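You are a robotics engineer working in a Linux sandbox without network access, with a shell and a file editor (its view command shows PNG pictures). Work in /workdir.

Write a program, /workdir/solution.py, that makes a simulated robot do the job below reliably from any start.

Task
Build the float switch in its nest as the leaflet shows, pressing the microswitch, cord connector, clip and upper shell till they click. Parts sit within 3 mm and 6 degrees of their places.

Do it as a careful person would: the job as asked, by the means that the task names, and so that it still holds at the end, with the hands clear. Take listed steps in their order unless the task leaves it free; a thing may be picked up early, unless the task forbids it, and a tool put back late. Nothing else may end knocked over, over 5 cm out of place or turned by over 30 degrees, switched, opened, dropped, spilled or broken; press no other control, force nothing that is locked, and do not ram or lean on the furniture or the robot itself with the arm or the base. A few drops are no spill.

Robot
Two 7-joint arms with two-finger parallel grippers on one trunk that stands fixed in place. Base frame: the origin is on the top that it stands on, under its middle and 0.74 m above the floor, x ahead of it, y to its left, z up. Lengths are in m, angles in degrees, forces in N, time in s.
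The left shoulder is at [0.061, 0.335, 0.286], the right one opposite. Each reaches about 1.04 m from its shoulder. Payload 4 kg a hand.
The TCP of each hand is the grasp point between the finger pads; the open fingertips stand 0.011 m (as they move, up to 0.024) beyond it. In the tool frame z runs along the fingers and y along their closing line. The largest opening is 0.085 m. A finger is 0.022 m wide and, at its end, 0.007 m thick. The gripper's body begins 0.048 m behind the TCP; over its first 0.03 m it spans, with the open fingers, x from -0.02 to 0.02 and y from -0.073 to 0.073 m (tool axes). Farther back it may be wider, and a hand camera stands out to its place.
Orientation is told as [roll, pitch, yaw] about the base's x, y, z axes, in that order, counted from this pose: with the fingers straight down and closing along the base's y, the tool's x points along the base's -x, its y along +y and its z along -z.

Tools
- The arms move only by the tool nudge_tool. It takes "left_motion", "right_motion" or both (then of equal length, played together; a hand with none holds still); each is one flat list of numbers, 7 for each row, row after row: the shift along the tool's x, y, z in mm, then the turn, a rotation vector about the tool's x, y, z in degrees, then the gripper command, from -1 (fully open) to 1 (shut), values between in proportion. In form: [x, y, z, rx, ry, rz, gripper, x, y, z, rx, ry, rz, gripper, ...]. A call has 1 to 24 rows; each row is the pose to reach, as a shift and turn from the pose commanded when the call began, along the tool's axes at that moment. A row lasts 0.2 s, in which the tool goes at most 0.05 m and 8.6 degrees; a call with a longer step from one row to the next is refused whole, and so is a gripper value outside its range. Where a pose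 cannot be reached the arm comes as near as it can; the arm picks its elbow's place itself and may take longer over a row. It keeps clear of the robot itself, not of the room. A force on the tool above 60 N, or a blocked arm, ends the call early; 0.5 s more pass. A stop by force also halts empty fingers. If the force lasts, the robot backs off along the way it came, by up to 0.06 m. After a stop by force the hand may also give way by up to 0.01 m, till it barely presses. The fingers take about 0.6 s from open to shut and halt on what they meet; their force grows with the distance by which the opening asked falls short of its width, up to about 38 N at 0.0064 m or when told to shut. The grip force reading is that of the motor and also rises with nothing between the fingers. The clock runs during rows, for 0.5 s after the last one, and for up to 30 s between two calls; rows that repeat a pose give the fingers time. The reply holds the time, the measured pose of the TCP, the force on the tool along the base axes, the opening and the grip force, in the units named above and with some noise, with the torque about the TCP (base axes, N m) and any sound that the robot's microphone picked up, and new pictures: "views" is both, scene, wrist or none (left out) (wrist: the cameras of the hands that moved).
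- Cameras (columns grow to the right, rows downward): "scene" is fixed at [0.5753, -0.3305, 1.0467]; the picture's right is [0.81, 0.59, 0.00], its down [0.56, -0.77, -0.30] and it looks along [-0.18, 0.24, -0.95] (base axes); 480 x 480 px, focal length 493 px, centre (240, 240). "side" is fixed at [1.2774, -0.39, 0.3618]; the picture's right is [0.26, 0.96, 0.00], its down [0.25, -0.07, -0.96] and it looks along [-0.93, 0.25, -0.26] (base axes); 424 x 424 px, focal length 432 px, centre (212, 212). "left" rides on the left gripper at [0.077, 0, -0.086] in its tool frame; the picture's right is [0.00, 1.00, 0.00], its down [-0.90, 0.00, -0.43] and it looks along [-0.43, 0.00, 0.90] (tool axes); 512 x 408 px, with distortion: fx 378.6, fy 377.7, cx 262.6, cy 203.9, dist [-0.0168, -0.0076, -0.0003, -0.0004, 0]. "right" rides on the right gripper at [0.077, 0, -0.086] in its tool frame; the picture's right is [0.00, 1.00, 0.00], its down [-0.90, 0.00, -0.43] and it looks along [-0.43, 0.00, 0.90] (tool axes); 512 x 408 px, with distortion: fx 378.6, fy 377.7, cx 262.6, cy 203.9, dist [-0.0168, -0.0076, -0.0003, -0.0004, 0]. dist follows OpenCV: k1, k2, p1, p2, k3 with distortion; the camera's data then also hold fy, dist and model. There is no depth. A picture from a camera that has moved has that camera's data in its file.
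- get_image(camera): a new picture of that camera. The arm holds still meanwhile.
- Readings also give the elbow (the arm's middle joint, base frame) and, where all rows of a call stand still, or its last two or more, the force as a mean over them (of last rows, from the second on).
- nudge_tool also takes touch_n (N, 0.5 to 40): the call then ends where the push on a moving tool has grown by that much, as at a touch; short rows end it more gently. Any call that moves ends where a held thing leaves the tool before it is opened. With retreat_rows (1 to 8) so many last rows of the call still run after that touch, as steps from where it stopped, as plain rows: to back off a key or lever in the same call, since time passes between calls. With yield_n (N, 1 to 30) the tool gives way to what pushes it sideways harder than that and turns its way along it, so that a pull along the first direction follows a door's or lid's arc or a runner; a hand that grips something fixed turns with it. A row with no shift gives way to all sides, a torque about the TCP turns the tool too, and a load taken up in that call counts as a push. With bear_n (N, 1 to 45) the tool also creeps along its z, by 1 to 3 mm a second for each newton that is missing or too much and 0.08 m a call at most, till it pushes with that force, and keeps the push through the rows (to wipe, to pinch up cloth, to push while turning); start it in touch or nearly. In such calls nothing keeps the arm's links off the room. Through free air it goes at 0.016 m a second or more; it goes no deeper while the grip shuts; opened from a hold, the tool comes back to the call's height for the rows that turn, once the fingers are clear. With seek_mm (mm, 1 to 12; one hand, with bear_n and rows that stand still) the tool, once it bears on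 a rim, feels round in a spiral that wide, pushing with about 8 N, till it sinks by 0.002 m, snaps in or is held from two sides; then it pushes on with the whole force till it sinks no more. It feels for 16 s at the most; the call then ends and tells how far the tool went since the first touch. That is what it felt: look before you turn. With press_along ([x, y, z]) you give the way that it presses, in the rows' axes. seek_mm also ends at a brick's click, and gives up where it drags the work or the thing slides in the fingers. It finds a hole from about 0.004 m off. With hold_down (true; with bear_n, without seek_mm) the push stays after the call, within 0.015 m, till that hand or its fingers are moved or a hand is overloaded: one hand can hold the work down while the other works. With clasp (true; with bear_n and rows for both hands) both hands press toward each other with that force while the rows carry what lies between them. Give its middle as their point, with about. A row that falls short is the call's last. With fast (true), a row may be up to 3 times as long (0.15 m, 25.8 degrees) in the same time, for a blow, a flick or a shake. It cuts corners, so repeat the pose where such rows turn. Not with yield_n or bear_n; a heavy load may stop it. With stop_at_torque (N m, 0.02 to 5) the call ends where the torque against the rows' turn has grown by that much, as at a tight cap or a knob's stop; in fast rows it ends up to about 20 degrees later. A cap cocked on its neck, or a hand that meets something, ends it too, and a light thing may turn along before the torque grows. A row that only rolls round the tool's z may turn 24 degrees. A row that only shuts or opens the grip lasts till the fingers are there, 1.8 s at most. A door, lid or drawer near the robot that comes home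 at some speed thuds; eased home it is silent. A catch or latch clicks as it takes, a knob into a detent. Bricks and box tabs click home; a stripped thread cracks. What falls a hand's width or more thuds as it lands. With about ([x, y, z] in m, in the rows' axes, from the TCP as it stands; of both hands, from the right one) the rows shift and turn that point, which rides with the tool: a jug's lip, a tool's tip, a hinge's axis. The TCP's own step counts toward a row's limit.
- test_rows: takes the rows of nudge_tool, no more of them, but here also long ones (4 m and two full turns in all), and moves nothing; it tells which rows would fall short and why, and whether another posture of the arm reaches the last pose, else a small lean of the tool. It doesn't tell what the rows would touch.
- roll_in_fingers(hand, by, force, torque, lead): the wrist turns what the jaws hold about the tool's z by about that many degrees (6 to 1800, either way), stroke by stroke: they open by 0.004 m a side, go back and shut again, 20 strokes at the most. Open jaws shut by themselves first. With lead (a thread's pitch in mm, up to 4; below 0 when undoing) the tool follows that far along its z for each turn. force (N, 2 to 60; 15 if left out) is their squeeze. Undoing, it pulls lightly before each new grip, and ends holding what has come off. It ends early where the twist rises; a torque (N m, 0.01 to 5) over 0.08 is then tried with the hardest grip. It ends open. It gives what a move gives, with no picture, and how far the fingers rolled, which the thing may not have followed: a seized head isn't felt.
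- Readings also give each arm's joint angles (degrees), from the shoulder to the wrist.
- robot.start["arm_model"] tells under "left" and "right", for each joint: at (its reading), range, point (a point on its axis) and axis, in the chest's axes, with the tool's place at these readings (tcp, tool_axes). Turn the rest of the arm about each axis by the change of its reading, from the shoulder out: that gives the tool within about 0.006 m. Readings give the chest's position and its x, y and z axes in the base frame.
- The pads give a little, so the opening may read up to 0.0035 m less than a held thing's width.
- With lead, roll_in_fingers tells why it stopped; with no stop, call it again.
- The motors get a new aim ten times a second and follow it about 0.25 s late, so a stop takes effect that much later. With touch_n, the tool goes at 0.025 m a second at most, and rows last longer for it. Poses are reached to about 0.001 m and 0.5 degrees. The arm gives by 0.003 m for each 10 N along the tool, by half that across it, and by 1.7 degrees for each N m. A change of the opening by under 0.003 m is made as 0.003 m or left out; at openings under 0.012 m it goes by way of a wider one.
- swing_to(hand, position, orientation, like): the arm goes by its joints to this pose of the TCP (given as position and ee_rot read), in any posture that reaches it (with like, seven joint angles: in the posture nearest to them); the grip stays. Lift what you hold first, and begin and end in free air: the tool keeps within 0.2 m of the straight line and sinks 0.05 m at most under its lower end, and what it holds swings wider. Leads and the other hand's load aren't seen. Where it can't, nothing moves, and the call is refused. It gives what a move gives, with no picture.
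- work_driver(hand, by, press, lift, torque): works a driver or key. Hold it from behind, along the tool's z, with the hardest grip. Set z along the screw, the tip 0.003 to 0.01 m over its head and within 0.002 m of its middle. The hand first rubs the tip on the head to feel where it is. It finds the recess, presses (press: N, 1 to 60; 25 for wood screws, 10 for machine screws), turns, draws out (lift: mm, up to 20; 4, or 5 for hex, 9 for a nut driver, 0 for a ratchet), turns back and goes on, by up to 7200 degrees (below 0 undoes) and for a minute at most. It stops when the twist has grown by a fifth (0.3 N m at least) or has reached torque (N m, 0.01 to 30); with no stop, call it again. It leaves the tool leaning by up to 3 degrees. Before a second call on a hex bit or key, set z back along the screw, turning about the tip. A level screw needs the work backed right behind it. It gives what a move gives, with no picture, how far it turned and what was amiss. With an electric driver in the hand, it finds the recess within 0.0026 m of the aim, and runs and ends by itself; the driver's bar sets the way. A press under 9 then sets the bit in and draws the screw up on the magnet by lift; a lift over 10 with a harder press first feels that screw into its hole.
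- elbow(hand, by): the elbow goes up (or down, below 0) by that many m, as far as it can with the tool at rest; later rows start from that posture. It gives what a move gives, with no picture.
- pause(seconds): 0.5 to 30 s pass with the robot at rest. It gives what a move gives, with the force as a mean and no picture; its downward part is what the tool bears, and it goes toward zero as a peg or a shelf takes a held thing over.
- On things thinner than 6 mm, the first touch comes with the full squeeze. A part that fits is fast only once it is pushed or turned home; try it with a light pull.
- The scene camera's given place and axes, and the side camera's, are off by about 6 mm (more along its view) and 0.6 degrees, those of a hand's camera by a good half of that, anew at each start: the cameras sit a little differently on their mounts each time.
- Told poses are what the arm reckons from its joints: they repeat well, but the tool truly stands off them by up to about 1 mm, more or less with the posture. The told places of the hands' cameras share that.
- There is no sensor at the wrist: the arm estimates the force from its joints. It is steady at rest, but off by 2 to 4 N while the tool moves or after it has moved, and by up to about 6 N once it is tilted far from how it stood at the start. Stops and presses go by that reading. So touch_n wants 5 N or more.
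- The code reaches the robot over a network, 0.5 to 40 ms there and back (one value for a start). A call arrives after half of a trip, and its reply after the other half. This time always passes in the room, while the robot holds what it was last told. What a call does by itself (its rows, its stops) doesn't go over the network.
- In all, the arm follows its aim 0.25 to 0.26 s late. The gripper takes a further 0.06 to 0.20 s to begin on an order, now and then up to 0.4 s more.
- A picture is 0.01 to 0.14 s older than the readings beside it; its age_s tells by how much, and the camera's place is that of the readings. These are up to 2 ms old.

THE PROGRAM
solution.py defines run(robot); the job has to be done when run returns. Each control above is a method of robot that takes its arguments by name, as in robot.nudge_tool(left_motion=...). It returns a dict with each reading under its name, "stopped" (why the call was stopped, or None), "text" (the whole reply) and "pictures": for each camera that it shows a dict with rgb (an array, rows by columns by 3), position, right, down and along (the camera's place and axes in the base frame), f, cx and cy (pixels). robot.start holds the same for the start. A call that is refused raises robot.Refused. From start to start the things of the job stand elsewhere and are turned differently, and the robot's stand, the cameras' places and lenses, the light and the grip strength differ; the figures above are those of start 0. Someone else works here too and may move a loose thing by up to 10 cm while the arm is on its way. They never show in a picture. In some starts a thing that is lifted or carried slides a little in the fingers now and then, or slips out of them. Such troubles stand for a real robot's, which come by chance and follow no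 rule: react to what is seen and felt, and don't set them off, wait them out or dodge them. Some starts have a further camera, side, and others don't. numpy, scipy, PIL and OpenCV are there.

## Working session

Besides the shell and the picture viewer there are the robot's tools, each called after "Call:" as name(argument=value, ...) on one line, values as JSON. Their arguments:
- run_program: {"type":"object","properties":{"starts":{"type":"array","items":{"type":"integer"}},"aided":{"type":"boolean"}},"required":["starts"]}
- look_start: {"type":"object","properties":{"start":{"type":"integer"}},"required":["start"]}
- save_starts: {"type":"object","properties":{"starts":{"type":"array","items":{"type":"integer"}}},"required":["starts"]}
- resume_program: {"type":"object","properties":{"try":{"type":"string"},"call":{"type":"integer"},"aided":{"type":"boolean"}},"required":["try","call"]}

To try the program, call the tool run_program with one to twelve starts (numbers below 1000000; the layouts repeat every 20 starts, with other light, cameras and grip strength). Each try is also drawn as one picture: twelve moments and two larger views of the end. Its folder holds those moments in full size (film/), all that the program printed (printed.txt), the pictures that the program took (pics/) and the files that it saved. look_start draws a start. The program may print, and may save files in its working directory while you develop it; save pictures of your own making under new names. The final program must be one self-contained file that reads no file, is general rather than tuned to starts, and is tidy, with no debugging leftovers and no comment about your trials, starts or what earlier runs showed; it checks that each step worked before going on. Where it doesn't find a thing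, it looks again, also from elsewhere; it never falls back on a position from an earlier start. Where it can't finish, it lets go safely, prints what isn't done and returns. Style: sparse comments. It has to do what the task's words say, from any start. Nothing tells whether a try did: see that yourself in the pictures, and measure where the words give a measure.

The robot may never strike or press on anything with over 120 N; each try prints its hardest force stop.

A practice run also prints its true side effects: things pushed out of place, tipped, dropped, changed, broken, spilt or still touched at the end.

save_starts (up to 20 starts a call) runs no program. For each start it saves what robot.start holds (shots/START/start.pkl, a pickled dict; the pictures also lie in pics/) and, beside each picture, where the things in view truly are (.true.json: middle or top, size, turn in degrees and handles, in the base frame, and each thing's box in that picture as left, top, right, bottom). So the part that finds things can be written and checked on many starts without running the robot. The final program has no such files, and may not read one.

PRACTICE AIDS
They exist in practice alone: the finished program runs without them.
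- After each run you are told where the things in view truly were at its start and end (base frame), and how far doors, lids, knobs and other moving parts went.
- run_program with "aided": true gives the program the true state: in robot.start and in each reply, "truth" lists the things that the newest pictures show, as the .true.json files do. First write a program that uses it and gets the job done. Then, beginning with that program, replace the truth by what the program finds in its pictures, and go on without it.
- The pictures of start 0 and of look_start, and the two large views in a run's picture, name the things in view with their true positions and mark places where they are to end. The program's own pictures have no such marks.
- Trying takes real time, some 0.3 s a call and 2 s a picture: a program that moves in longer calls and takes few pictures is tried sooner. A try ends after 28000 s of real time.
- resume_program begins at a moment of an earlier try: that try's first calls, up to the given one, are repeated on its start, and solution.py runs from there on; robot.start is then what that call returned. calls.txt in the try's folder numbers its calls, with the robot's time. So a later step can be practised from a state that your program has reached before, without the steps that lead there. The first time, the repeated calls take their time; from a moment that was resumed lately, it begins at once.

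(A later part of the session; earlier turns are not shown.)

```bash
cd /workdir && cat src/60_build.py
```

```text
# ---------------------------------------------------------------- handling

# The fingers come down a stand's z and close along its y. Lie is how the part is to be set down; None means fitted.
Grip = collections.namedtuple('Grip', 'pose stand width top height limit tilt lie')
Grasp = collections.namedtuple('Grasp', 'cost arm posture rest grip hold opening')
TILTS = sorted(itertools.product(range(-56, 57, 8), range(-18, 19, 6)), key=lambda t: abs(t[0]) + 2.5 * abs(t[1]))
SEATED = 0.0035
WIDEST = 0.07
BENT = 32  # an elbow angle that leaves some reach to spare
STEPS = 16


class Load:
    """A part in the fingers, with its pose in the tool; another pose has to fit proof times better to be believed."""

    def __init__(self, part, grip, pose):
        self.part, self.width, self.lie, self.pose, self.skew = part, grip.width, grip.lie, pose, np.eye(4)
        self.pads, self.picked = shift(z=tip_reach(grip.width) - 0.004), grip.pose
        self.slide, self.proof, self.landings = np.eye(4), 1.33, 0

    def measure(self, view, guesses, others=()):
        """The pose as a picture alone has it, and the share of the edges found."""
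        sigma = (2, 0.3, 2, 0.3, 0.1 if self.part.round else 5, 0.7)
        pads = view.tool @ self.pads
        T, share = best_of(fit([view], self.part.model, view.tool @ T, sigma, pads, others) for T in guesses)
        return inv(view.tool) @ T, share

    def follow(self, view, others):
        """Measures it again, with the skew of the first such measurement taken out; tells whether it has slid."""
        model, was = self.part.model, self.skew @ self.pose
        _, kept = fit([view], model, view.tool @ was, (0.1,) * 6, others=others, spreads=(1, 1))
        swung = [view.tool @ self.pads @ turn(y=a) @ inv(self.pads) @ was
                 for a in ([0] if self.part.round else range(-32, 33, 4))]
        hits = [inv(view.tool) @ T for _, T in ranked(matches(view, model, swung, 0.008, others, level=False))[:3]]
        sunk = [shift(z=z * MM) @ inv(slide) @ was for slide in (np.eye(4), self.slide) for z in range(-1, 4)]
        now, share = self.measure(view, sunk + [shift(y=(was - T)[1, 3]) @ T for T in hits], others)
        moved = np.percentile(np.abs(np.r_[0, Edges(view, model, view.tool @ was, 0).moved(view.tool @ now)]), 90)
        note('in hand', pose_text(inv(was) @ now), 'kept', kept, 'free', share, 'px', moved, view.arm.width)  # dbg
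        slid = share > max(self.proof * kept, 0.3) and moved > 1.2
        if slid:
            note('SLID', pose_text(inv(was) @ now), 'kept', kept, 'free', share, 'px', moved, truth_text(view.arm.cell, self.part))  # dbg
            self.pose, self.slide, self.proof = inv(self.skew) @ now, now @ inv(was), min(self.proof, 1.15)
        return slid


def stand_in(part, across, up):
    """A frame under a part's middle with y and z along two directions in it, and the part's width and height there."""
    R = frame(np.array([np.cross(across, up), across, up]).T)
    pts = apply(inv(R), part.model.vertices)
    low, high = pts.min(0), pts.max(0)
    return R @ shift(*(low + high)[:2] / 2, low[2]), *(high - low)[1:]


def grips(part, pose):
    """Groups of grips on a part, the best group first."""
    poses = [pose @ turn(z=spin) for spin in (part.turns if part.round else [0])]
    usual, sky = (shift(part.grip_x), part.width, part.model.high[2]), pose[2, :3]
    if on_bench(pose):
        yield [Grip(T, *usual, part.grip_z, part.grip_limit, (0, 0), None) for T in poses]
    if lean(pose) < 45:
        for tilt in TILTS:
            yield [Grip(T, *usual, 0.004, part.grip_limit, tilt, np.eye(4)) for T in poses]
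        ways = [] if part.round else [(axis, UP) for axis in np.eye(3)[:2]]
    else:
        axis = np.cross(sky, UP) if lean(pose) < 150 else np.cross(sky, [0, 1, 0] if part.radius < 0.035 else [1, 0, 0])
        ways = [(unit(axis), sky), (np.cross(unit(axis), sky), sky)]
        stand, width, top = stand_in(part, *ways[0])
        for by in (lean(pose) if lean(pose) < 100 else lean(pose) - 90) - np.array([0, 12, 24]):
            yield [Grip(pose, stand, width, top, 0.001, top / 2, (tilt, 0), inv(stand @ turn(y=by)))
                   for tilt in range(0, 61, 6) if abs(by - tilt) <= 60 and width < WIDEST]
    for tilt in TILTS:
        stands = [stand_in(part, *way) for way in ways]
        yield [Grip(pose, stand, width, top, 0.001, top - 0.003, tilt, inv(stand))
               for stand, width, top in stands if width < WIDEST]


class Builder:
    """Takes up the parts and fits them, one after the other."""

    def __init__(self, robot):
        self.cell, self.shunned = Cell(robot), []

    def holds(self, grip, relief):
        """The tool's poses in a grip's stand that keep the hand off everything else, with an opening and a cost."""
        reach, stand = tip_reach(grip.width), grip.pose @ grip.stand
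        for flip in (0, 180):
            # From over its narrow end, a shell hides the nest from the camera.
            blind = flip and grip.width > 0.05
            tip = turn(x=grip.tilt[1], y=grip.tilt[0]) @ turn(z=flip) @ DOWN
            for spare, along in ((0.016, 0), (0.008, 0), (0.008, -0.004), (0.008, 0.004)):
                hold = shift(along, 0, grip.height) @ tip @ shift(z=-reach)
                hand = np.vstack([finger_points(grip.width), finger_points(grip.width + spare), HAND_POINTS])
                hold = shift(z=max(0, 0.001 - relief.room(apply(stand @ hold, hand)))) @ hold
                pads = apply(hold, [(x, s * grip.width / 2, reach) for s in SIDES for x in (-0.006, 0.006)])
                if pads[:, 2].reshape(2, 2).min(1).max() <= grip.limit:
                    yield hold, grip.width + spare, 0.5 * (spare < 0.016) + 0.5 * (along != 0) + 3 * blind
                    break

    def grasps(self, part, group, relief, margin=MARGIN):
        cell = self.cell
        for grip in group:
            for (hold, opening, cost), arm in itertools.product(self.holds(grip, relief), cell.arms):
                q, strain, rest = cell.reach(arm, self.column(grip.pose @ grip.stand @ hold), opening, margin)
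                if q is None:
                    continue
                cost += strain + np.abs(q - arm.joints).max() / 200
                if grip.lie is None:
                    ends = self.deliveries(arm, part, inv(grip.stand @ hold), q)
                    cost += min((end[0] for end in ends), default=math.inf)
                else:
                    set_down = grip.lie @ grip.stand @ hold
                    tips, hand = (apply(set_down, pts)[:, 2].min() for pts in (finger_points(grip.width), HAND_POINTS))
                    cost += math.inf if hand < tips + 0.004 else abs(lean(set_down @ DOWN) - lean(hold @ DOWN)) / 30
                if cost < math.inf:
                    yield Grasp(cost, arm, q, rest, grip, hold, opening)

    def deliveries(self, arm, part, held, start):
        """Ways to bring a held part over its place: cost, posture, the other arm's rest, its pose in the tool."""
        for held in (held, held @ turn(z=180))[:len(part.turns)]:
            q, cost, rest = self.cell.reach(arm, self.column(self.cell.home(part) @ inv(held)), part.width + 0.01)
            if q is not None:
                yield cost + np.abs(q - start).max() / 200, q, rest, held

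    def column(self, T):
        """A pose of the tool with the one above it from which it is approached."""
        return [shift(z=max(self.cell.headroom() + 0.035 - T[2, 3], 0.03)) @ T, T]

    def choose_grasp(self, part):
        """The best grasp; after each miss, the next best. Tight ones come last."""
        relief = self.cell.relief(part)
        grasps = (grasp for margin in (MARGIN, 0) for group in grips(part, part.pose)
                  for grasp in sorted(self.grasps(part, group, relief, margin), key=lambda grasp: grasp.cost))
        options = list(itertools.islice(grasps, part.misses + 1))
        if not options:
            part.lose(part.spot)
            raise Trouble(f'no hand can get at the {part.name}')
        return options[-1]

    def pick(self, part):
        """Lifts a part from where it was found; gives the arm."""
        cell = self.cell
        _, arm, posture, rest, grip, hold, opening = self.choose_grasp(part)
        note('grasp', grip.tilt, grip.lie is None, arm.side, 'width', grip.width, 'lie', None if grip.lie is None else lean(grip.lie))  # dbg
        part.pose, misses = grip.pose, part.misses
        part.misses += 1
        cell.bring(arm, posture, rest)
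        arm.open(opening)
        cell.track(arm.look(), part, 0.006)
        above = grip.top + 0.006 - apply(hold, finger_points(opening))[:, 2].min()
        arm.approach(part.pose @ grip.stand @ shift(z=above) @ hold)
        cell.track(arm.look(), part, 0.003)
        free = arm.play([part.pose @ grip.stand @ hold], 0.002, touch_n=7)
        if free:
            arm.open(0)
        if not free or abs(arm.width - grip.width) > (0.0035 if grip.lie is None else 0.0075):
            arm.open(opening)
            part.lose(part.spot)
            raise Trouble(f'the fingers did not close on the {part.name}')
        view = arm.look()
        middle = grip.stand @ shift(z=grip.top / 2)
        centred = inv(view.tool) @ part.pose @ middle
        centred[1, 3] = 0
        sigma = (1, 0.5, 0.2, 0.5 + abs(grip.tilt[1]) / 2, 0.5, 0.1 if part.round else 3)
        T, _ = fit([view], part.model, view.tool @ centred @ inv(middle), sigma, view.tool @ centred, cell.covers())
        load = arm.load = Load(part, grip._replace(width=arm.width), inv(view.tool) @ T)
        load.skew = load.measure(view, [load.pose], cell.covers())[0] @ inv(load.pose)
        note('gripped', pose_text(T), _, 'width', arm.width, 'in hand', pose_text(grip.stand @ hold @ load.pose))  # dbg
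        part.pose, part.spot, part.loose = None, None, part.press is not None
        arm.rise_clear()
        part.astray, part.misses = False, misses * (grip.lie is None)
        self.watch(arm)
        return arm

    def watch(self, arm):
        """Looks whether a part that is to be fitted has slid in the fingers."""
        if arm.load.lie is None:
            arm.load.follow(arm.look(), self.cell.covers())

    def free_places(self, part, relief):
        """Spots of clear bench round the nest."""
        cell = self.cell
        for chart in cell.charts:
            odd, seen = chart.band(chart.odd, 0, part.radius + 0.02)
            for spot in chart.pts[::12, ::12][((odd[..., 0] < 0.01) & (seen > 0.98))[::12, ::12]] * [1, 1, 0]:
                around = level(np.vstack([circle(*spot[:2], r) for r in np.linspace(0.01, part.radius + 0.025, 5)]), 0)
                if (np.linalg.norm(spot - cell.nest[:3, 3]) < 0.3 and not relief.under(around).any()
                        and all(np.linalg.norm(spot - used) > berth for used, berth in self.shunned)):
                    yield spot

    def resting_place(self, arm):
        """A pose on the bench from which the held part can be taken well, and the way there."""
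        cell, load, part = self.cell, arm.load, arm.load.part
        relief = cell.relief(part)
        lies = [part.model.resting(T) for T in (np.eye(4) if load.lie is None else load.lie, load.picked)]
        spots = sorted(self.free_places(part, relief),
                       key=lambda p: np.linalg.norm(p - arm.pose[:3, 3]) + np.linalg.norm(p - cell.nest[:3, 3]) / 2)
        for lie, limit, spot, yaw in itertools.product(lies, (1.5, 4, math.inf), spots[:120], (0, 180, 90, 270)):
            pose = shift(*spot) @ turn(z=heading(cell.nest) + yaw) @ lie
            q, cost, rest = cell.reach(arm, self.column(pose @ inv(load.pose)), load.width + 0.01)
            if cost < limit and relief.room(apply(pose @ inv(load.pose), HAND_POINTS)) > 0:
                grasps = self.grasps(part, next(grips(part, pose)), relief)
                if limit > 4 or any(grasp.cost + cost < limit + 1 and grasp.posture[3] > BENT for grasp in grasps):
                    return pose, q, rest
        raise Trouble(f'no room for the {part.name}')

    def set_down(self, arm):
        """Puts the held part on the bench."""
        cell, load, part = self.cell, arm.load, arm.load.part
        pose, q, rest = self.resting_place(arm)
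        note('set down at', pose_text(pose))  # dbg
        spot = apply(pose, part.model.middle) * [1, 1, 0]
        self.shunned.append((spot, 0.06))
        cell.bring(arm, q, rest)
        self.watch(arm)
        load.landings += 1
        tips = max(0, -apply(pose @ inv(load.pose), finger_points(load.width))[:, 2].min())
        arm.approach(shift(z=tips + 0.012) @ pose @ inv(load.pose))
        self.watch(arm)
        arm.feel(*(shift(z=z) @ pose @ inv(load.pose) for z in (tips + 0.006, -0.002)))
        early = (arm.pose @ load.pose - pose)[2, 3] > tips + 0.005
        if early and load.landings < 2:
            raise Trouble(f'something lies under the {part.name}')
        self.shunned[-1] = spot, 0.015
        arm.open(load.width + 0.012)
        part.spot, part.top, part.astray = spot, pose[:3, 2], early or load.lie is not None

    def proud(self, part, pose):
        """How far the highest corner of a part's foot stands above its place."""
        (x0, y0, _), (x1, y1, _) = part.model.low, part.model.high
        return apply(pose, level(oblong(x0, x1, y0, y1) * 0.9, 0))[:, 2].max() - self.cell.home(part)[2, 3]

    def insert(self, arm):
        """Lowers the held part into its place and lets go of it there."""
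        cell, load, part = self.cell, arm.load, arm.load.part
        options = list(self.deliveries(arm, part, load.pose, arm.joints))
        if not options:
            raise Trouble(f'the {part.name} is held the wrong way for the nest')
        _, q, rest, load.pose = min(options, key=lambda option: option[0])
        cell.bring(arm, q, rest)
        above = cell.top() + 0.003 - cell.home(part)[2, 3]
        for dx, dy in ((0, 0), (0, 0), (0.7, 0), (-0.7, 0), (0, 0.7), (0, -0.7), (1.4, 0), (-1.4, 0)):
            for look in range(4):
                view = arm.look()
                slid = load.follow(view, cell.covers())
                cell.update(view)
                goal = cell.home(part) @ shift(dx * MM, dy * MM)
                note('hover error', pose_text(inv(goal) @ view.tool @ load.pose))  # dbg
                arm.approach(goal @ shift(part.entry, 0, above) @ inv(load.pose))
                if look and not slid:
                    break
            way, clicks = [(part.entry, 0.005), (0, 0.0025)] * bool(part.entry) + [(0, part.release)], cell.clicks
            arm.feel(*(goal @ shift(x, 0, z) @ inv(load.pose) for x, z in way))
            self.watch(arm)
            proud = self.proud(part, arm.pose @ load.pose)
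            note('down', pose_text(inv(goal) @ arm.pose @ load.pose), arm.read('contact_force'), 'proud', proud / MM)  # dbg
            part.loose &= cell.clicks == clicks
            if proud < SEATED + max(part.release, 0) or cell.clicks > clicks:
                break
            load.proof = 1.1
            arm.rise(above - proud + 0.005)
        else:
            part.misses += 1
            raise Trouble(f'the {part.name} does not go in')
        arm.open(load.width + 0.007)
        part.pose = cell.home(part)
        cell.built.append(part)
        arm.rise(0.035)
        self.inspect(arm.look(), part)

    def inspect(self, view, part):
        """Checks that a part sits in its place, if need be from a second side."""
        cell = self.cell
        if not cell.sits(view, part) and not cell.sits(cell.look_into(part, after=view), part):
            cell.built.remove(part)
            part.lose(part.pose[:3, 3])
            raise Trouble(f'the {part.name} does not sit in its place')

    def press(self, arm, part):
        """Pushes a part down with the shut fingertips, harder and harder, till it clicks."""
        cell, clicks = self.cell, self.cell.clicks
        arm.open(0)
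        tool = upright(arm.pose @ DOWN) @ DOWN
        tool[:3, 3] = apply(part.pose, part.press) + tip_reach(0) * UP
        # The arm gives outward under load. The slant cancels that and keeps the loose parts from being jerked about.
        way = -UP - 0.35 * unit(np.r_[tool[:2, 3] - arm.chain.foot, 0]) - 0.1 * cell.nest[:3, 0]
        arm.approach(shift(*-0.007 * way) @ tool)
        idle = arm.read('contact_force')[2]
        with contextlib.suppress(Trouble):
            arm.feel(shift(*0.004 * way) @ tool)
            note('press touch', pose_text(inv(tool) @ arm.pose), arm.read('contact_force'))  # dbg
            for depth in np.arange(0.01, 0.05, 0.003):
                if cell.clicks > clicks or arm.read('contact_force')[2] - idle > 50:
                    break
                arm.play([shift(*depth * way) @ tool], 0.003)
                note('push', depth, arm.read('contact_force'), pose_text(inv(tool) @ arm.pose))  # dbg
        part.loose = cell.clicks == clicks
        arm.play([shift(*-0.004 * way) @ tool], 0.005)
        arm.rise(0.03)
        arm.open(0.06)
        if part.loose:
            self.take_out(arm, part)

    def take_out(self, arm, part):
        """Puts a part that does not click back on the bench; one that could be upside down is taken to be so."""
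        self.inspect(arm.look(), part)
        self.cell.built.remove(part)
        part.spot, part.astray = part.pose[:3, 3] * [1, 1, 0], True
        if part.flip is not None:
            part.pose = part.pose @ part.flip
        note('TROUBLE no click', part.name)  # dbg
        self.set_down(self.pick(part))

    def clear_away(self, arm):
        """Sets down a part that has been in the nest, and checks the loose part that it may have moved there."""
        self.set_down(arm)
        for part in self.cell.built[-1:]:
            if part.press is None:
                self.inspect(self.cell.look_into(part), part)

    def step(self, part):
        """Takes a part one step toward being fitted, from whatever state things are in."""
        cell = self.cell
        holder = next((arm for arm in cell.arms if arm.load), None)
        if holder:
            self.clear_away(holder)
        elif part in cell.built:
            view = cell.look_into(part)
            self.inspect(view, part)
            self.press(view.arm, part)
        else:
            cell.find(part)
            if cell.in_place(part, part.pose):
                part.pose, part.astray = cell.home(part), False
                cell.built.append(part)
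                return
            in_nest = np.linalg.norm(part.spot - cell.nest[:3, 3]) < 0.06
            arm = self.pick(part)
            if arm.load.lie is None:
                self.insert(arm)
                if part.loose:
                    self.press(arm, part)
            elif in_nest:
                self.clear_away(arm)
            else:
                self.set_down(arm)

    def undone(self):
        return [part for part in self.cell.parts if part.loose or part not in self.cell.built]

    def attempt(self, action, *arguments):
        try:
            action(*arguments)
            return True
        except (Trouble, ValueError, self.cell.robot.Refused) as trouble:
            note('TROUBLE', repr(trouble), self.cell.last['time'], len(self.cell.robot.log))  # dbg
            print(f'Trouble: {trouble}')
            return False

    def let_go(self, arm):
        """Lowers what the hand holds till it touches, and opens."""
        arm.feel(shift(z=0.01 - arm.pose[2, 3]) @ arm.aim)
        arm.open(arm.load.width + 0.012)

    def withdraw(self):
        for arm in self.cell.arms:
            if arm.load and not self.attempt(self.set_down, arm) and arm.load:
                self.attempt(self.let_go, arm)
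        for arm in sorted(self.cell.arms, key=lambda arm: arm.pose[2, 3]):
            self.attempt(arm.park)

    def build(self):
        if self.attempt(self.cell.survey) or self.attempt(self.cell.survey):
            while self.undone() and (part := self.undone()[0]).steps < STEPS:
                note('=====', part.name, self.cell.last['time'], len(self.cell.robot.log))  # dbg
                part.steps += 1
                self.attempt(self.step, part)

    def run(self):
        try:
            self.build()
        finally:
            self.withdraw()
        if self.undone():
            print('Not done:', ', '.join(part.name for part in self.undone()))
        else:
            print('The float switch is built.')
            note('ALL DONE')  # dbg


def run(robot):
    Builder(robot).run()
```

```bash
cd /workdir && cat src/10_head.py src/25_parts.py
```

```text
"""Builds the float switch in its nest, in the leaflet's order.

Parts are found by colour, measured by fitting edge models to the hand cameras'
pictures, measured again in the fingers, set in and, where they snap, pressed
till the microphone reports the click.
"""
import collections
import contextlib
import copy
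import functools
import itertools
import math

import cv2
import numpy as np
from numpy.linalg import inv
from scipy import ndimage
from scipy.spatial import ConvexHull
from scipy.spatial.transform import Rotation

MM = 0.001
UP = np.array([0.0, 0.0, 1.0])


class Trouble(Exception):
    """A step went wrong in a way that another attempt may mend."""


# ---------------------------------------------------------------- geometry

def frame(R=np.eye(3), p=(0, 0, 0)):
    T = np.eye(4)
    T[:3, :3], T[:3, 3] = R, p
    return T


def shift(x=0.0, y=0.0, z=0.0):
    return frame(p=(x, y, z))


def turn(x=0.0, y=0.0, z=0.0):
    return frame(Rotation.from_euler('xyz', [x, y, z], degrees=True).as_matrix())


def apply(T, pts):
    return np.asarray(pts) @ T[:3, :3].T + T[:3, 3]


def twist(v):
    return frame(Rotation.from_rotvec(v[3:]).as_matrix(), v[:3])


def rotvec(T):
    return Rotation.from_matrix(T[:3, :3]).as_rotvec(degrees=True)


def heading(T):
    return math.degrees(math.atan2(T[1, 0], T[0, 0]))


def lean(T):
    return math.degrees(math.acos(np.clip(T[2, 2], -1, 1)))


def angle(A, B):
    return np.linalg.norm(rotvec(inv(A) @ B))


def upright(T, z=0.0):
    return shift(T[0, 3], T[1, 3], z) @ turn(z=heading(T))


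def wrap(a):
    return (a + 180) % 360 - 180


def unit(v):
    return v / np.maximum(np.linalg.norm(v, axis=-1, keepdims=True), 1e-12)


DOWN = frame(np.diag([-1.0, 1.0, -1.0]))

# ---------------------------------------------------------------- the job's things (mm)
# Each stands on z = 0 with +x toward the cord's end of the float.

SHELL = (-24.85, 26.35, 32.95, 17.9)
SIDES = (-1, 1)
REVERSIBLE = ('microswitch', 'cord connector', 'striker')


def nest_solids():
    return [box(-79.6, 89.6, -49.7, 49.7, 0.2, 7.2), box(58, 70.7, -7.7, 7.7, 7.8, 13.5),
            wall(SHELL, [(0.7, 7.8), (6.15, 7.8), (6.15, 12.7), (2.15, 12.7), (0.7, 10.8)])]


def lower_shell_solids():
    solids = [wall(SHELL, [(-3, 0), (0, 0), (0, 13.8), (-3, 13.8)], notch=5),
              loft([level(egg(SHELL, -0.5), 0.1), level(egg(SHELL, -0.5), 3.9)]),
              box(15.2, 31, -12.85, 12.85, 3.9, 9.9), box(-44.4, -41.3, -8, 8, 3.9, 8.9)]
    for s in SIDES:
        solids += [box(-32.9, -6.9, s * 14, s * 17, 3.9, 8.9), box(5.7, 8.6, s * 5, s * 13, 3.9, 8.9),
                   loft([level(circle(26, s * 9.5, r, 12), z) for r, z in ((1.35, 9.9), (1.35, 15.3), (0.5, 17))])]
    return solids


def switch_solids():
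    solids = [box(-7.85, 7.85, -13.85, 13.85, 0, 10.3), box(-10.4, -7.85, -2.9, 2.9, 2.7, 7.4)]
    for s in SIDES:
        solids += [box(7.85, 12, s * 2.7, s * 7.3, 4, 4.8),
                   loft([level(circle(3, s * 9.45, 1.95, 10), z) for z in (-0.02, 10.32)])]
    return solids


def connector_solids():
    sockets = [loft([np.insert(circle(s * 3.5, 8, 2.5, 10), 0, x, axis=1) for x in (14.5, 15.45)]) for s in SIDES]
    return [rounded_box(-2.55, 15, -7.9, 7.9, 0, 16, 1.8), box(-11.85, -2.6, -4.2, 4.2, 0, 16),
            box(-13.9, -11.85, -6.35, 6.35, 0, 16)] + sockets


def cage_solids():
    def flared(outline):
        return loft([level(outline(flare), z) for flare, z in ((0, 2.3), (0, 14.3), (1.1, 16))])
    solids = [box(-23, 23, -13.5, 13.5, 0, 2.3), flared(lambda f: oblong(-23, -19.5 - f, -11.1, 11.1))]
    for s in SIDES:
        solids += [flared(lambda f: oblong(-23, 23, *sorted((s * (10 + f), s * 13.5)))),
                   flared(lambda f: oblong(19.4, 23, *sorted((s * (3.6 + f), s * 10))))]
    return solids


def striker_solids():
    return [box(-7.35, -2.55, -9.1, 9.1, 0.2, 19.7), box(-2.55, 7.8, -2.95, 2.95, 0.2, 19.7)]


def clip_solids():
    solids = [box(-22.9, 22.9, -13.35, 13.35, 13.1, 15.6)]
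    for s in SIDES:
        solids += [box(-12, 12, s * 13.9, s * 16.7, 0, 16), box(-22.9, 22.9, s * 10.4, s * 13.35, 4.5, 13.1),
                   box(23.35, 26, s * 4.4, s * 10, 0, 16), box(-26, -23.35, s * 4.4, s * 10, 0, 16)]
    return solids


def upper_shell_solids():
    shape = (-24.9, 28.95, 32.8, 20.4)
    dome = [level(egg(shape, 7.8 * (math.cos(a) - 1)), 20 + 8.7 * math.sin(a)) for a in np.radians(range(0, 91, 15))]
    rim = [(-5.4, 4.2), (-1.4, 4.2), (-1.4, 0), (0, 0), (0, 13), (-5.4, 13)]
    return [wall(shape, rim, notch=4.9), loft([level(egg(shape), 13)] + dome)]


class Part:
    """A part: how it looks, how it is held and where it belongs.

    place is its x and z in the lower shell, grip the x of the fingertips and their usual and greatest height,
    colour its mean over a disc of radius core, press the x at which a part that snaps is pushed home,
    entry how far along x from its place it has the most room on the way down, release how far over its place
    it is let go: the clip just before it bears, since a held clip that drags on the cage shakes the striker back.
    """

    def __init__(self, name, model, place, grip, width, colour, core, press=None, entry=0, release=-0.5, turns=(0,)):
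        self.name, self.model, self.turns, self.release = name, model, turns, release * MM
        self.place = shift(place[0] * MM, 0, place[1] * MM)
        self.grip_x, self.grip_z, self.grip_limit = np.multiply(grip, MM)
        self.width, self.core, self.entry, self.colour = width * MM, core * MM, entry * MM, np.array(colour)
        self.press = None if press is None else np.array([press * MM, 0, model.high[2]])
        self.radius = np.linalg.norm(model.vertices[:, :2], axis=1).max()
        self.round = isinstance(model, MirrorBall)
        self.least = 0.18 if self.round else 0.4
        self.flip = shift(z=model.low[2] + model.high[2]) @ turn(x=180) if name in REVERSIBLE else None
        self.half_turn = shift(*model.middle) @ turn(z=180) @ shift(*-model.middle)
        self.printed, self.small = name == 'microswitch', self.radius < 0.035 and not self.round
        self.pose, self.spot, self.top = None, None, UP
        self.loose, self.astray, self.misses, self.steps = press is not None, False, 0, 0

    def lose(self, spot):
        """From now on the part may lie anyhow, somewhere near a spot."""
        self.pose, self.spot, self.top, self.astray = None, spot * [1, 1, 0], UP, True

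    def lies(self):
        """All the ways in which it can rest on the bench, with its middle over the origin."""
        return [np.eye(4)] if self.round else [turn(z=yaw) @ T for T in self.model.lies for yaw in range(0, 360, 12)]

    def distinct(self, hits, most, apart):
        """The poses of the first hits that differ from each other by some degrees or stand elsewhere."""
        kept, middle = [], np.r_[self.model.middle, 1]
        for _, T in hits[:400]:
            twins = [T] if self.flip is None else [T, T @ self.flip]
            if len(kept) < most and all(min(angle(twin, S) for twin in twins) > apart
                                        or np.linalg.norm((T - S) @ middle) > 0.008 for S in kept):
                kept.append(T)
        return kept

    def mismatch(self, colour, in_nest=False):
        """How far a colour is from its own; in the nest the light is dimmer and bluer."""
        strength, off = np.linalg.norm(self.colour[1:]), colour - self.colour
        slack = np.array([0.09 + 0.25 * strength, 0.015 + 0.22 * strength, 0.015 + 0.22 * strength])
        return (((off - in_nest * np.clip(off, [-0.5, 0, 0], [0, 0, 0.06])) / slack) ** 2).sum(-1)


def leaflet_parts():
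    """The parts in the leaflet's order."""
    return [
        Part('lower shell', Model(lower_shell_solids()), place=(0, 0), release=-2,
             grip=(-24, 6.5, 10), width=52, colour=(-0.3, -0.5, 0.66), core=17),
        Part('microswitch', Model(switch_solids()), place=(23, 10), press=1,
             grip=(0, 5, 6.5), width=28, colour=(-0.42, 0.11, 0.07), core=9),
        Part('cord connector', Model(connector_solids()), place=(56.3, 6), press=-6, entry=-0.8,
             grip=(8.5, 4, 11), width=16, colour=(-0.18, 0.05, 0.12), core=7),
        Part('ball cage', Model(cage_solids()), place=(-17.8, 4.2), release=-2,
             grip=(0, 10.8, 12), width=27, colour=(0.2, 0.08, 0.04), core=14),
        Part('striker', Model(striker_solids()), place=(3.8, 6.6), entry=-1.3, release=-2,
             grip=(-5, 14.5, 15.5), width=18, colour=(-0.25, -0.6, -0.32), core=5),
        Part('steel ball', MirrorBall(9.5), place=(-21, 6.6), release=7.5, turns=range(0, 180, 20),
             grip=(0, 7, 8.3), width=19, colour=(0.25, 0.07, 0.08), core=5),
        Part('clip', Model(clip_solids()), place=(-17.8, 16), press=0, release=1.5, turns=(0, 180),
             grip=(0, 5, 11), width=33, colour=(0.1, 0.27, -1.15), core=12),
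        Part('upper shell', Model(upper_shell_solids(), seam=13), place=(0, 9.5), press=0, entry=0.6,
             grip=(-24, 6, 15), width=57, colour=(-0.05, 1.0, 0.03), core=17)]


# ---------------------------------------------------------------- the gripper (mm, tool frame)

CAMERA = shift(0.0768, 0, -0.0861) @ turn(y=-25.49) @ turn(z=90)


def tip_reach(width):
    """How far the fingertips stand beyond the TCP at an opening (m)."""
    return math.sqrt(0.05715 ** 2 - (width / 2 - 0.0056) ** 2) - 0.03255


def pad_model(width):
    half, tip = width / 2 / MM, tip_reach(width) / MM
    a = np.radians(range(0, 91, 30))
    side = np.vstack([[(11, tip - 37.5)], np.c_[6 + 5 * np.cos(a), tip - 5 + 5 * np.sin(a)]])
    outline = np.vstack([side, side[::-1] * [-1, 1]])
    return Model([loft([np.insert(outline, 1, y, axis=1) for y in sorted((s * (half + y0), s * (half + y1)))[::-1]])
                  for s in SIDES for y0, y1 in ((0, 1.55), (1.55, 6.6))])


def finger_model(width):
    """Blocks that cover the fingers, to tell what they hide."""
    half, tip = width / 2 / MM, tip_reach(width) / MM
    return Model([box(-x, x, s * half, s * (half + y), tip - z0, tip - z1) for s in SIDES
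                  for x, y, z0, z1 in ((11, 6.6, 38, 0), (8, 15, 45, 6), (14, 42, 75, 39))])


def finger_points(width):
    """Points on the leading faces of the fingers."""
    half, tip = width / 2, tip_reach(width)
    return np.array([(x * MM, s * (half + y * MM), tip - z * MM) for s in SIDES
                     for xs, ys, z in ((11, (0, 6.6), 0), (8, (11, 15), 7), (14, (20, 31, 42), 39))
                     for x in np.linspace(-xs, xs, 5) for y in ys])
```

```bash
cd /workdir && cat src/30_view.py; cat tools/rep.py; cat tools/replay.py; cat tools/off.py; cat tools/dbg.py
```

```text
# ---------------------------------------------------------------- pictures

FLAT = (4, 4, 0.5, 0.1, 0.1, 8)
CHANCE = 0.2


def log_colour(rgb):
    r, g, b = np.moveaxis(np.log(rgb + 8), -1, 0)
    return np.stack([(r + g + b) / 3, r - g, b - g], axis=-1).astype(np.float32)


def bench_colour(colours):
    """The bench is the greenest large surface in a picture."""
    if len(colours) < 50:
        return np.zeros(3, np.float32)
    grey = colours[:, 1] + colours[:, 2]
    bench = np.median(colours[grey <= np.percentile(grey, 50)], axis=0)
    off = np.linalg.norm(colours[:, 1:] - bench[1:], axis=1)
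    return np.median(colours[off <= max(0.05, off.min())], axis=0)


def told_pose(picture):
    axes = np.array([picture['right'], picture['down'], picture['along']], float).T
    return frame(Rotation.from_matrix(axes).as_matrix(), picture['position'])


class View:
    """A picture with its camera; a hand camera's pose follows its arm's calibration."""

    def __init__(self, picture, arm=None):
        self.told = told_pose(picture) @ (arm.stray if arm else np.eye(4))
        self.arm, self.body = arm, None
        self.f = np.array([picture['f'], picture.get('fy', picture['f'])], float)
        self.c = np.array([picture['cx'], picture['cy']], float) - (0 if arm else 0.5)
        self.dist = np.array(picture.get('dist', np.zeros(5)), float)
        self.rgb = np.asarray(picture['rgb'])[..., :3].astype(np.float32)
        self.size = np.array(self.rgb.shape[1::-1])
        light = self.rgb.mean(2)
        r, g, b = self.rgb.transpose(2, 0, 1) / (light + 25)
        tint = cv2.GaussianBlur(np.dstack([r - g, (r + g) / 2 - b]), (0, 0), 0.9)
        shade = cv2.GaussianBlur(2 * np.sqrt((light + 25) / 130), (0, 0), 0.6)
        self.features = np.dstack([shade, 1.3 * tint[..., 0], 0.9 * tint[..., 1]])
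        self.tool = self.told @ inv(CAMERA)
        self.fingers = finger_model(arm.width).faces(self.tool) if arm else np.zeros((0, 3, 3))

    @property
    def pose(self):
        return self.told @ self.arm.mount if self.arm else self.told

    def oriented(self):
        """Saturated contrast across eight directions, spread by a pixel or two."""
        gx, gy = (cv2.Sobel(self.features, cv2.CV_32F, *d) / 8 for d in ((1, 0), (0, 1)))
        c = np.array([np.linalg.norm(gx * math.cos(a) + gy * math.sin(a), axis=2) for a in np.arange(8) * np.pi / 8])
        c = np.maximum(c - 0.5 * np.roll(c, 4, axis=0), 0)
        return np.array([cv2.GaussianBlur(cv2.dilate(m, np.ones((3, 3))), (0, 0), 0.8) for m in c / (c + 0.04)])

    def pixels(self, cam):
        x, y = (cam[..., :2] / np.maximum(cam[..., 2:], 0.01)).T
        k1, k2, p1, p2, k3 = self.dist
        r2 = np.minimum(x * x + y * y, 1.5)
        s = 1 + r2 * (k1 + r2 * (k2 + r2 * k3))
        bent = np.array([x * s + 2 * p1 * x * y + p2 * (r2 + 2 * x * x),
                         y * s + 2 * p2 * x * y + p1 * (r2 + 2 * y * y)])
        return bent.T * self.f + self.c

    def project(self, pts):
        return self.pixels(apply(inv(self.pose), pts))

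    def ground(self, uv, z=0.0):
        """Where the rays through pixels meet a level plane."""
        K = np.array([[self.f[0], 0, self.c[0]], [0, self.f[1], self.c[1]], [0, 0, 1]])
        xy = cv2.undistortPoints(np.array(uv, float).reshape(-1, 1, 2), K, self.dist)[:, 0]
        T = self.pose
        rays = np.c_[xy, np.ones(len(xy))] @ T[:3, :3].T
        return (T[:3, 3] + rays * ((z - T[2, 3]) / np.minimum(rays[:, 2:], -0.01))).reshape(*np.shape(uv)[:-1], 3)

    def inside(self, uv, margin=0):
        return np.all((uv >= margin) & (uv <= self.size - 1 - margin), axis=-1)

    def covered(self, spheres=(), faces=()):
        """A mask of the pixels behind the fingers, some spheres and some triangles."""
        mask = np.zeros(self.size[::-1], np.uint8)
        for *centre, radius in spheres:
            x, y, z = apply(inv(self.pose), centre)
            if z > radius and math.hypot(x, y) < 1.2 * z:
                u, v = self.project([centre])[0]
                cv2.circle(mask, (int(u), int(v)), int(self.f[0] * radius * math.hypot(x, y, z) / z ** 2), 1, -1)
        triangles = np.vstack([self.fingers, *faces])
        cam = apply(inv(self.pose), triangles.reshape(-1, 3))
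        uv = np.clip(self.pixels(cam), -3000, 3000).reshape(-1, 3, 2)
        for corners in uv[(cam[:, 2].reshape(-1, 3) > 0.01).all(1)]:
            cv2.fillConvexPoly(mask, np.round(corners).astype(np.int32), 1)
        return cv2.dilate(mask, np.ones((3, 3))).astype(np.float32)

    def sample(self, image, uv):
        flat = uv.reshape(-1, uv.shape[-2], 2).astype(np.float32)
        out = cv2.remap(image, flat[..., 0], flat[..., 1], cv2.INTER_LINEAR, borderMode=cv2.BORDER_REPLICATE)
        return out.reshape(uv.shape[:-1] + image.shape[2:])


class Edges:
    """A model's visible edge points in one view, with the picture's contrast across each."""
    STEP = 0.5

    def __init__(self, view, model, T, reach, others=(), spacing=3.5):
        self.view, self.reach = view, reach
        eye = view.pose[:3, 3]
        local_eye = apply(inv(T), eye)
        self.scale = np.linalg.norm(local_eye - model.middle) / view.f[0]
        local, along = model.outline(local_eye, spacing * self.scale)
        pts = apply(T, local)
        uv = view.project(pts)
        tangent = unit(view.project(apply(T, local + 1e-4 * along)) - uv)
        normal = tangent[:, ::-1] * [1, -1]
        keep = view.inside(uv, 4) & ~hidden(eye, pts, model.faces(T))
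        cover = np.vstack([view.fingers, *others])
        if len(cover) and keep.any():
            across = normal @ view.pose[:3, :2].T * 2.5 * self.scale
            lifted = pts + unit(eye - pts) * 0.001
            keep &= ~(hidden(eye, lifted + across, cover) | hidden(eye, lifted - across, cover))
        self.local, self.uv, self.normal, tangent = local[keep], uv[keep], normal[keep], tangent[keep]
        self.offsets = np.arange(-reach - 1, reach + 1.01, self.STEP)
        self.contrast = np.zeros((len(self.uv), len(self.offsets)))
        if reach and len(self.uv):
            spots = self.uv[:, None] + self.offsets[None, :, None] * self.normal[:, None]
            profile = np.mean([view.sample(view.features, spots + k * tangent[:, None])
                               for k in (-1.5, -0.5, 0.5, 1.5)], axis=0)
            self.contrast[:, 1:-1] = np.linalg.norm(profile[:, 2:] - profile[:, :-2], axis=2)

    def cells(self):
        """The direction, row and column of each point in the view's oriented contrast."""
        u, v = np.round(self.uv).astype(int).T
        return np.round(np.arctan2(self.normal[:, 1], self.normal[:, 0]) * 8 / np.pi).astype(int) % 8, v, u

    def moved(self, T):
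        """How far each point lies along its normal at another pose, in pixels."""
        return ((self.view.project(apply(T, self.local)) - self.uv) * self.normal).sum(1)

    def match(self, spread):
        """The offset of the likeliest contrast peak for each point, and its weight."""
        c = self.contrast
        peak = np.zeros(c.shape, bool)
        peak[:, 2:-2] = (c[:, 2:-2] >= c[:, 1:-3]) & (c[:, 2:-2] > c[:, 3:-1])
        merit = peak * c / (c + 0.1) * np.exp(-0.5 * (self.offsets / spread) ** 2)
        k = np.clip(merit.argmax(1), 1, c.shape[1] - 2)
        i = np.arange(len(c))
        a, b, e = c[i, k - 1], c[i, k], c[i, k + 1]
        fine = np.clip(0.5 * (a - e) / np.minimum(a - 2 * b + e, -1e-6), -0.5, 0.5)
        return self.offsets[k] + fine * self.STEP, (merit[i, k] > 0) * b ** 2 / (b ** 2 + 0.04 ** 2)


def fit(views, model, T, sigma, anchor=None, others=(), spreads=(3, 2, 1.3, 1, 0.8)):
    """The pose near T that lays a model's edges on the pictures' edges, and the share of them found.

    sigma is how far T may be off (mm and degrees) along and about the anchor's axes.
    """
    anchor = T if anchor is None else anchor
    scale = np.r_[np.multiply(sigma[:3], MM), np.radians(sigma[3:])]
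    x, found = np.zeros(6), [0.0]

    def at(x):
        return anchor @ twist(x * scale) @ inv(anchor) @ T

    for spread in spreads:
        H, b, found = np.eye(6), -x, []
        for view in views:
            edges = Edges(view, model, at(x), int(2 * spread + 2), others)
            if len(edges.uv) > 5:
                d, w = edges.match(spread)
                found += list(w * np.exp(-0.5 * (d / 0.7) ** 2))
                w = w / (1 + (d / (0.6 * spread)) ** 2) ** 2
                J = np.array([edges.moved(at(x + 0.01 * u)) for u in np.eye(6)]) / 0.01
                H, b = H + (J * w) @ J.T, b + J @ (w * d)
        x = x + np.linalg.solve(H, b)
    return at(x), float(np.sum(found) / max(len(found), 25))


def matches(view, model, poses, reach, others=(), level=True):
    """Slides each pose over the picture by up to reach (m), level or square to the view; its best score and place."""
    eye = view.pose[:3, 3]
    r = int(np.clip(reach * view.f[0] / np.linalg.norm(eye - poses[0][:3, 3]), 2, 70))
    windows = np.lib.stride_tricks.sliding_window_view(
        np.pad(view.oriented, ((0, 0), (r, r), (r, r))), (2 * r + 1, 2 * r + 1), axis=(1, 2))
    for T in poses:
        edges = Edges(view, model, T, 0, others, spacing=3 + np.ptp(model.vertices) / 0.04)
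        if len(edges.uv) < 8:
            yield -math.inf, T
            continue
        score = (windows[edges.cells()].sum(0) - CHANCE * len(edges.uv)) / math.sqrt(len(edges.uv))
        best = np.array(np.unravel_index(score.argmax(), score.shape))[::-1] - r
        middle = apply(T, model.middle)
        if level:
            by = view.ground(view.project(middle[None]) + best, middle[2])[0] - middle
        else:
            by = view.pose[:3, :2] @ (best / view.f) * ((middle - eye) @ view.pose[:3, 2])
        yield float(score.max()), shift(*by) @ T


def ranked(hits):
    return sorted(hits, key=lambda hit: -hit[0])


def refine(view, model, T, reach, sigma, others=(), yaws=(0,)):
    """Short searches about a pose, each followed by a fit with sigma along the base's axes; the best of them."""
    hits = matches(view, model, [shift(*T[:3, 3]) @ turn(z=a) @ frame(T[:3, :3]) for a in yaws], reach, others)
    return best_of(fit([view], model, T, sigma, shift(*T[:3, 3]), others) for _, T in hits)


def best_of(results):
    return max(results, key=lambda result: result[1])


def backward(view, part, T, share, others=()):
    """Whether a picture shows a part rather the other way round than in a pose that has some share of its edges."""
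    _, turned = fit([view], part.model, T @ part.half_turn, (1.5,) * 6, others=others)
    return len(part.turns) == 1 and turned > share + 0.04


def sift(view, part, bench, known):
    """The view with only the edges that lie near a part's colour and belong to no known model."""
    colour = part.round | (part.mismatch(log_colour(cv2.GaussianBlur(view.rgb, (0, 0), 1)) - bench) < 25)
    taken = np.zeros(view.oriented.shape, bool)
    for model, T in known:
        taken[Edges(view, model, T, 0, spacing=1).cells()] = True
    sifted = copy.copy(view)
    sifted.oriented = (view.oriented * ndimage.maximum_filter(colour, 7)
                       * ~ndimage.maximum_filter(taken, (3, 5, 5), mode='wrap'))
    return sifted


def stereo(views, model, poses, reach):
    """Each pose moved to where two views agree on it, with its score."""
    eyes = np.array([view.pose[:3, 3] for view in views])
    for (first, A), (second, B) in zip(*(matches(view, model, poses, reach, level=False) for view in views)):
        rays = unit([apply(A, model.middle), apply(B, model.middle)] - eyes)
        a, b = eyes + np.linalg.lstsq(rays.T * [1, -1], eyes[1] - eyes[0], rcond=None)[0][:, None] * rays
        miss = max(0, np.linalg.norm(a - b) / MM - 2)
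        yield first + second - miss / 2, shift(*(a + b) / 2 - apply(A, model.middle)) @ A


def tumble(views, part, middle):
    """Poses of a part with its middle near a point, turned anyhow, that two views agree on; the best first."""
    model, rng = part.model, np.random.default_rng(0)
    turns = [T[:3, :3] for T in part.lies()] + list(Rotation.random(1500 * part.small, rng).as_matrix())
    hits = ranked(stereo(views, model, [frame(R, middle - R @ model.middle) for R in turns], 0.016))
    for spread in np.radians([] if part.round else [9, 6, 3]):
        parents = part.distinct(hits, 12, 15)
        poses = [T @ shift(*model.middle) @ twist(np.r_[0, 0, 0, rng.normal(0, spread, 3)]) @ shift(*-model.middle)
                 for T in parents for _ in range(25)]
        hits = ranked(stereo(views, model, parents + poses, 0.005))
    return part.distinct(hits, 6, 15)


def settle(views, part, T, others):
    """Fits a part that may lie anyhow."""
    sigma = (2, 2, 2) + (0.01 if part.round else 5,) * 3
    return fit(views, part.model, T, sigma, shift(*apply(T, part.model.middle)), others)


def agreement(views, model, T, others):
    """How much some views speak for a pose, and the share of its edges that they show; each may be a little off."""
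    counts = [len(Edges(view, model, T, 0, others).uv) for view in views]
    shares = [fit([view], model, T, (1, 1, 0.2, 0.1, 0.1, 0.1), shift(*T[:3, 3]), others)[1] for view in views]
    return np.subtract(shares, CHANCE / 2) @ np.sqrt(counts), np.mean(shares)


def surface_colour(view, model, T, others):
    """The mean colour of a picture where a model would show."""
    faces, eye = model.faces(T), view.pose[:3, 3]
    pts = np.einsum('kc,fcx->kfx', 0.2 + 0.4 * np.eye(3), faces).reshape(-1, 3)
    areas = np.tile(np.cross(faces[:, 1] - faces[:, 0], faces[:, 2] - faces[:, 0]), (3, 1))
    uv = view.project(pts)
    seen = view.inside(uv) & ~hidden(eye, pts, np.vstack([view.fingers, *others]))
    weights = np.maximum((areas * (eye - pts)).sum(1), 0) * seen
    return weights @ log_colour(view.sample(view.rgb, uv)) / (weights.sum() + 1e-15)


def print_shows(view, T):
    """Above zero if the top of a microswitch in some pose shows its white print, below if it is plain."""
    if unit(view.pose[:3, 3] - T[:3, 3]) @ T[:3, 2] < 0.25:
        return 0
    patches = (np.array(list(itertools.product(range(-6, -1), ys, [10.3]))) * MM
               for ys in (range(-4, 5), (-10, -9, -8, 8, 9, 10)))
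    middle, sides = (view.sample(view.rgb, view.project(apply(T, patch))).mean() for patch in patches)
    return math.log((middle + 8) / (sides + 8)) - 0.12


import sys,glob,re
# rep.py first last : one block per run with the unusual lines
a=int(sys.argv[1]); b=int(sys.argv[2]) if len(sys.argv)>2 else a
for d in sorted(glob.glob('/workdir/runs/*')):
    n=int(d.split('/')[-1].split('_')[0])
    if not a<=n<=b: continue
    try: L=open(d+'/notes.txt').read().splitlines()+[l for l in open(d+'/printed.txt').read().splitlines() if not l.startswith(('TROUBLE','ALL','END'))]
    except Exception: continue
    if '>>>>> LIVE' in L: L=L[L.index('>>>>> LIVE'):]
    snaps=sum('heard: snap' in l for l in L)
    print('##',d.split('/')[-1],'DONE' if any('ALL DONE' in l for l in L) else 'NOT DONE','snaps',snaps,[l for l in L if l.startswith('END')][-1:] )
    part=''; last=''; k=0
    for l in L:
        if re.search(r'\] (hardest press.*|stops so far: \d+)$',l) and 'stopped' not in l: continue
        if l.startswith('====='): part=l[6:].rsplit(' ',2)[0]
        odd=l.startswith(('TROUBLE','SLID','Traceback','set down','NOTE','astray ','   rivals')) or 'Error' in l or (l.startswith('   [') and 'as much as was asked' not in l and 'heard: snap' not in l)
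        m=re.search(r'proud (\S+)',l)
        if m and float(m[1])>(8.6 if 'ball' in part and 'steel' in part else 2.3): odd=True
        if l.startswith('grasp') and not l.startswith('grasp (0, 0) True'): odd=True
        if 'astray took' in l: odd=False
        if odd and k<int(sys.argv[3]) if len(sys.argv)>3 else odd and k<25: print('   ',part,':',l.strip()[:170]); k+=1
# replays a run's log through the run's own solution.py, offline; hook(ns) may patch it
import sys,pickle,glob,os,time
class Diverged(Exception): pass
def replay(run,hook=None,src=None):
    d=glob.glob('/workdir/runs/%s*'%run)[0]
    start,log=pickle.load(open(d+'/log.pkl','rb'))
    ns={}; code=src or open(d+'/solution.py').read()
    exec(compile(code,'sol','exec'),ns)
    ns['note']=lambda *a:None; ns['trace']=lambda *a:None
    ns.setdefault('pose_text',lambda T:''); ns.setdefault('truth_text',lambda *a:''); ns.setdefault('truth_world',lambda *a:''); ns['VERBOSE']=False
    class R:
        class Refused(Exception): pass
        def __init__(s): s.start=start; s.log=[]
        def __getattr__(s,k):
            def f(**a):
                if len(s.log)>=len(log) or log[len(s.log)][0]!=k: raise Diverged(len(s.log))
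                s.log.append(log[len(s.log)]); return s.log[-1][2]
            return f
    if hook: hook(ns)
    r=R()
    try: ns['Builder'](r).run()
    except Diverged as e: print('diverged at',e,'of',len(log))
    return ns
# offline harness for the astray cases of a run
import sys,pickle,glob,time,os
sys.path.insert(0,'/workdir/tools')
from mont import mont
src=''.join(open(f).read() for f in sorted(glob.glob('/workdir/'+os.environ.get('SRC','src')+'/*.py')))
exec(compile(src,'src','exec'))
exec('def draw'+open('/workdir/tools/lib.py').read().split('def draw')[1])
np.set_printoptions(precision=3,suppress=True,linewidth=170)
def note(*a): print('     ',*[round(float(x),3) if isinstance(x,(float,np.floating)) else x for x in a]) if VERBOSE else None
VERBOSE=True
def pose_text(T): return '(%.1f %.1f %.1f | %.1f %.1f %.1f)' % (*T[:3, 3] * 1000, *Rotation.from_matrix(T[:3, :3]).as_euler('xyz', degrees=True))
def truth_world(p): return ''
def truth_text(c,p): return ''
def trace(*a): pass
class Rob:
    class Refused(Exception): pass
def rundir(n): return glob.glob('/workdir/runs/%s*'%n)[0]
def setup(start,log,case):
    r=Rob(); r.start=start; r.log=[]; b=Builder(r); cell=b.cell
    cell.nest,cell.leaflet=case['nest'],case['leaflet']; cell.surveyed=cell.nest
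    for p in cell.parts: p.pose,p.spot=case['parts'][p.name]
    cell.built=[p for n in case['built'] for p in cell.parts if p.name==n]
    arm=next(a for a in cell.arms if a.side==case['side']); arm.mount=case['mount']
    def view(i):
        cell.last=next(o for _,_,o in log[i::-1] if 'left_width' in o)
        return View(log[i][2]['pictures'][arm.side],arm)
    second=view(case['second']); first=view(case['first'])
    cell.look_at=lambda *a,**k: second
    return b,cell,next(p for p in cell.parts if p.name==case['part']),first,second
def cases(n):
    d=rundir(n); start,log=pickle.load(open(d+'/log.pkl','rb'))
    for c in pickle.load(open(d+'/cases.pkl','rb')): yield c,setup(start,log,c)
def sheet(ims,path='/workdir/view/a.png',n=4,size=300):
    ims=[cv2.resize(i,(size,size),interpolation=cv2.INTER_AREA) for i in ims]
    while len(ims)%n: ims.append(np.zeros((size,size,3),np.uint8))
    cv2.imwrite(path,np.vstack([np.hstack(ims[i:i+n]) for i in range(0,len(ims),n)]))
class FakeArm:
    def __init__(s,p): s.width,s.mount,s.side,s.stray,s.cell=p['width'],p['mount'],p['side'],np.eye(4),None
def mkview(p): return View(p['pic'],FakeArm(p))
def dataset(name): return pickle.load(open('/workdir/view/set_%s.pkl'%name.replace(' ','_'),'rb'))
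PARTS={p.name:p for p in leaflet_parts()}


import pickle, time as _time
np.set_printoptions(precision=4, suppress=True, linewidth=170)
def note(*a):
    line = ' '.join(str(round(float(x), 3) if isinstance(x, (float, np.floating)) else x) for x in a)
    with open('notes.txt', 'a') as f: f.write(line + '\n')
    if line.startswith(('TROUBLE no click', 'END')): print(line[:110], flush=True)
def pose_text(T):
    return '(%.1f %.1f %.1f | %.1f %.1f %.1f)' % (*T[:3, 3] * 1000, *Rotation.from_matrix(T[:3, :3]).as_euler('xyz', degrees=True))
_TRUTH = {}
VERBOSE = False
def truth_text(cell, p):
    t = _TRUTH.get(p.name.replace('clip', 'cage clip'))
    if not t: return ''
    c = apply(inv(cell.nest @ SEAT), t['centre']) * 1000
    return 'TRUE c(%.1f %.1f %.1f) yaw %.0f tilt %s z %s' % (*c, wrap(t['yaw'] - heading(cell.nest)), t['tilt'], t['foot_top_z'])
def truth_world(p):
    t = _TRUTH.get(p.name.replace('clip', 'cage clip'))
    return '' if not t else 'TRUE c(%.1f %.1f %.1f) yaw %s tilt %s z %s' % (*np.multiply(t['centre'], 1000), t['yaw'], t['tilt'], t['foot_top_z'])
_KEYS = ('hardest press', 'stops so far', 'time', 'left_', 'right_', 'left joints', 'right joints', 'chest', 'picture', 'truth')
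def trace(cell, name, a):
    extra = [l for l in cell.last['text'].split('\n') if l and not l.startswith(_KEYS)]
    if extra: note('   [%s t=%.1f]' % (name, cell.last['time']), ' / '.join(extra)[:400])
_run = run
_CASES = []
_astray = Cell.recognise_astray
def _spy_astray(cell, view, part):
    case = dict(part=part.name, first=len(cell.robot.log) - 1, nest=cell.nest, leaflet=cell.leaflet, side=view.arm.side,
                parts={p.name: (p.pose, p.spot) for p in cell.parts}, built=[p.name for p in cell.built], mount=view.arm.mount)
    t0 = _time.process_time()
    T = _astray(cell, view, part)
    case.update(second=len(cell.robot.log) - 1, found=T, truth=_TRUTH.get(part.name.replace('clip', 'cage clip')))
    note('astray took', _time.process_time() - t0, 'views', case['first'], case['second'])
    _CASES.append(case)
    return T
Cell.recognise_astray = _spy_astray
REPLAY = None
class _Spy:
    def __init__(s, robot):
        s.r = robot; s.start = robot.start; s.Refused = robot.Refused; s.log = []; s.old = []
        if REPLAY:
            import glob
            s.start, old = pickle.load(open(glob.glob('/workdir/runs/' + REPLAY[0])[0] + '/log.pkl', 'rb'))
            s.old = old[:REPLAY[1]]
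    def __getattr__(s, k):
        def f(**a):
            if len(s.log) < len(s.old):
                k0, a0, o = s.old[len(s.log)]
                if k0 != k: raise SystemExit('replay diverged at %d: %s / %s' % (len(s.log), k0, k))
                if len(s.log) == len(s.old) - 1: note('>>>>> LIVE')
            else:
                o = getattr(s.r, k)(**a)
            for t in o.get('truth', []) or []: _TRUTH[t['name']] = t
            s.log.append((k, a, o))
            return o
        return f
def run(robot):
    spy = _Spy(robot); t0 = _time.time()
    try:
        _run(spy)
    finally:
        note('END sim time', max([o.get('time', 0) for _, _, o in spy.log] + [0]), 'calls', len(spy.log), 'real', round(_time.time() - t0))
        pickle.dump(_CASES, open('cases.pkl', 'wb'))
        pickle.dump((dict(spy.start), spy.log), open('log.pkl', 'wb'))
```

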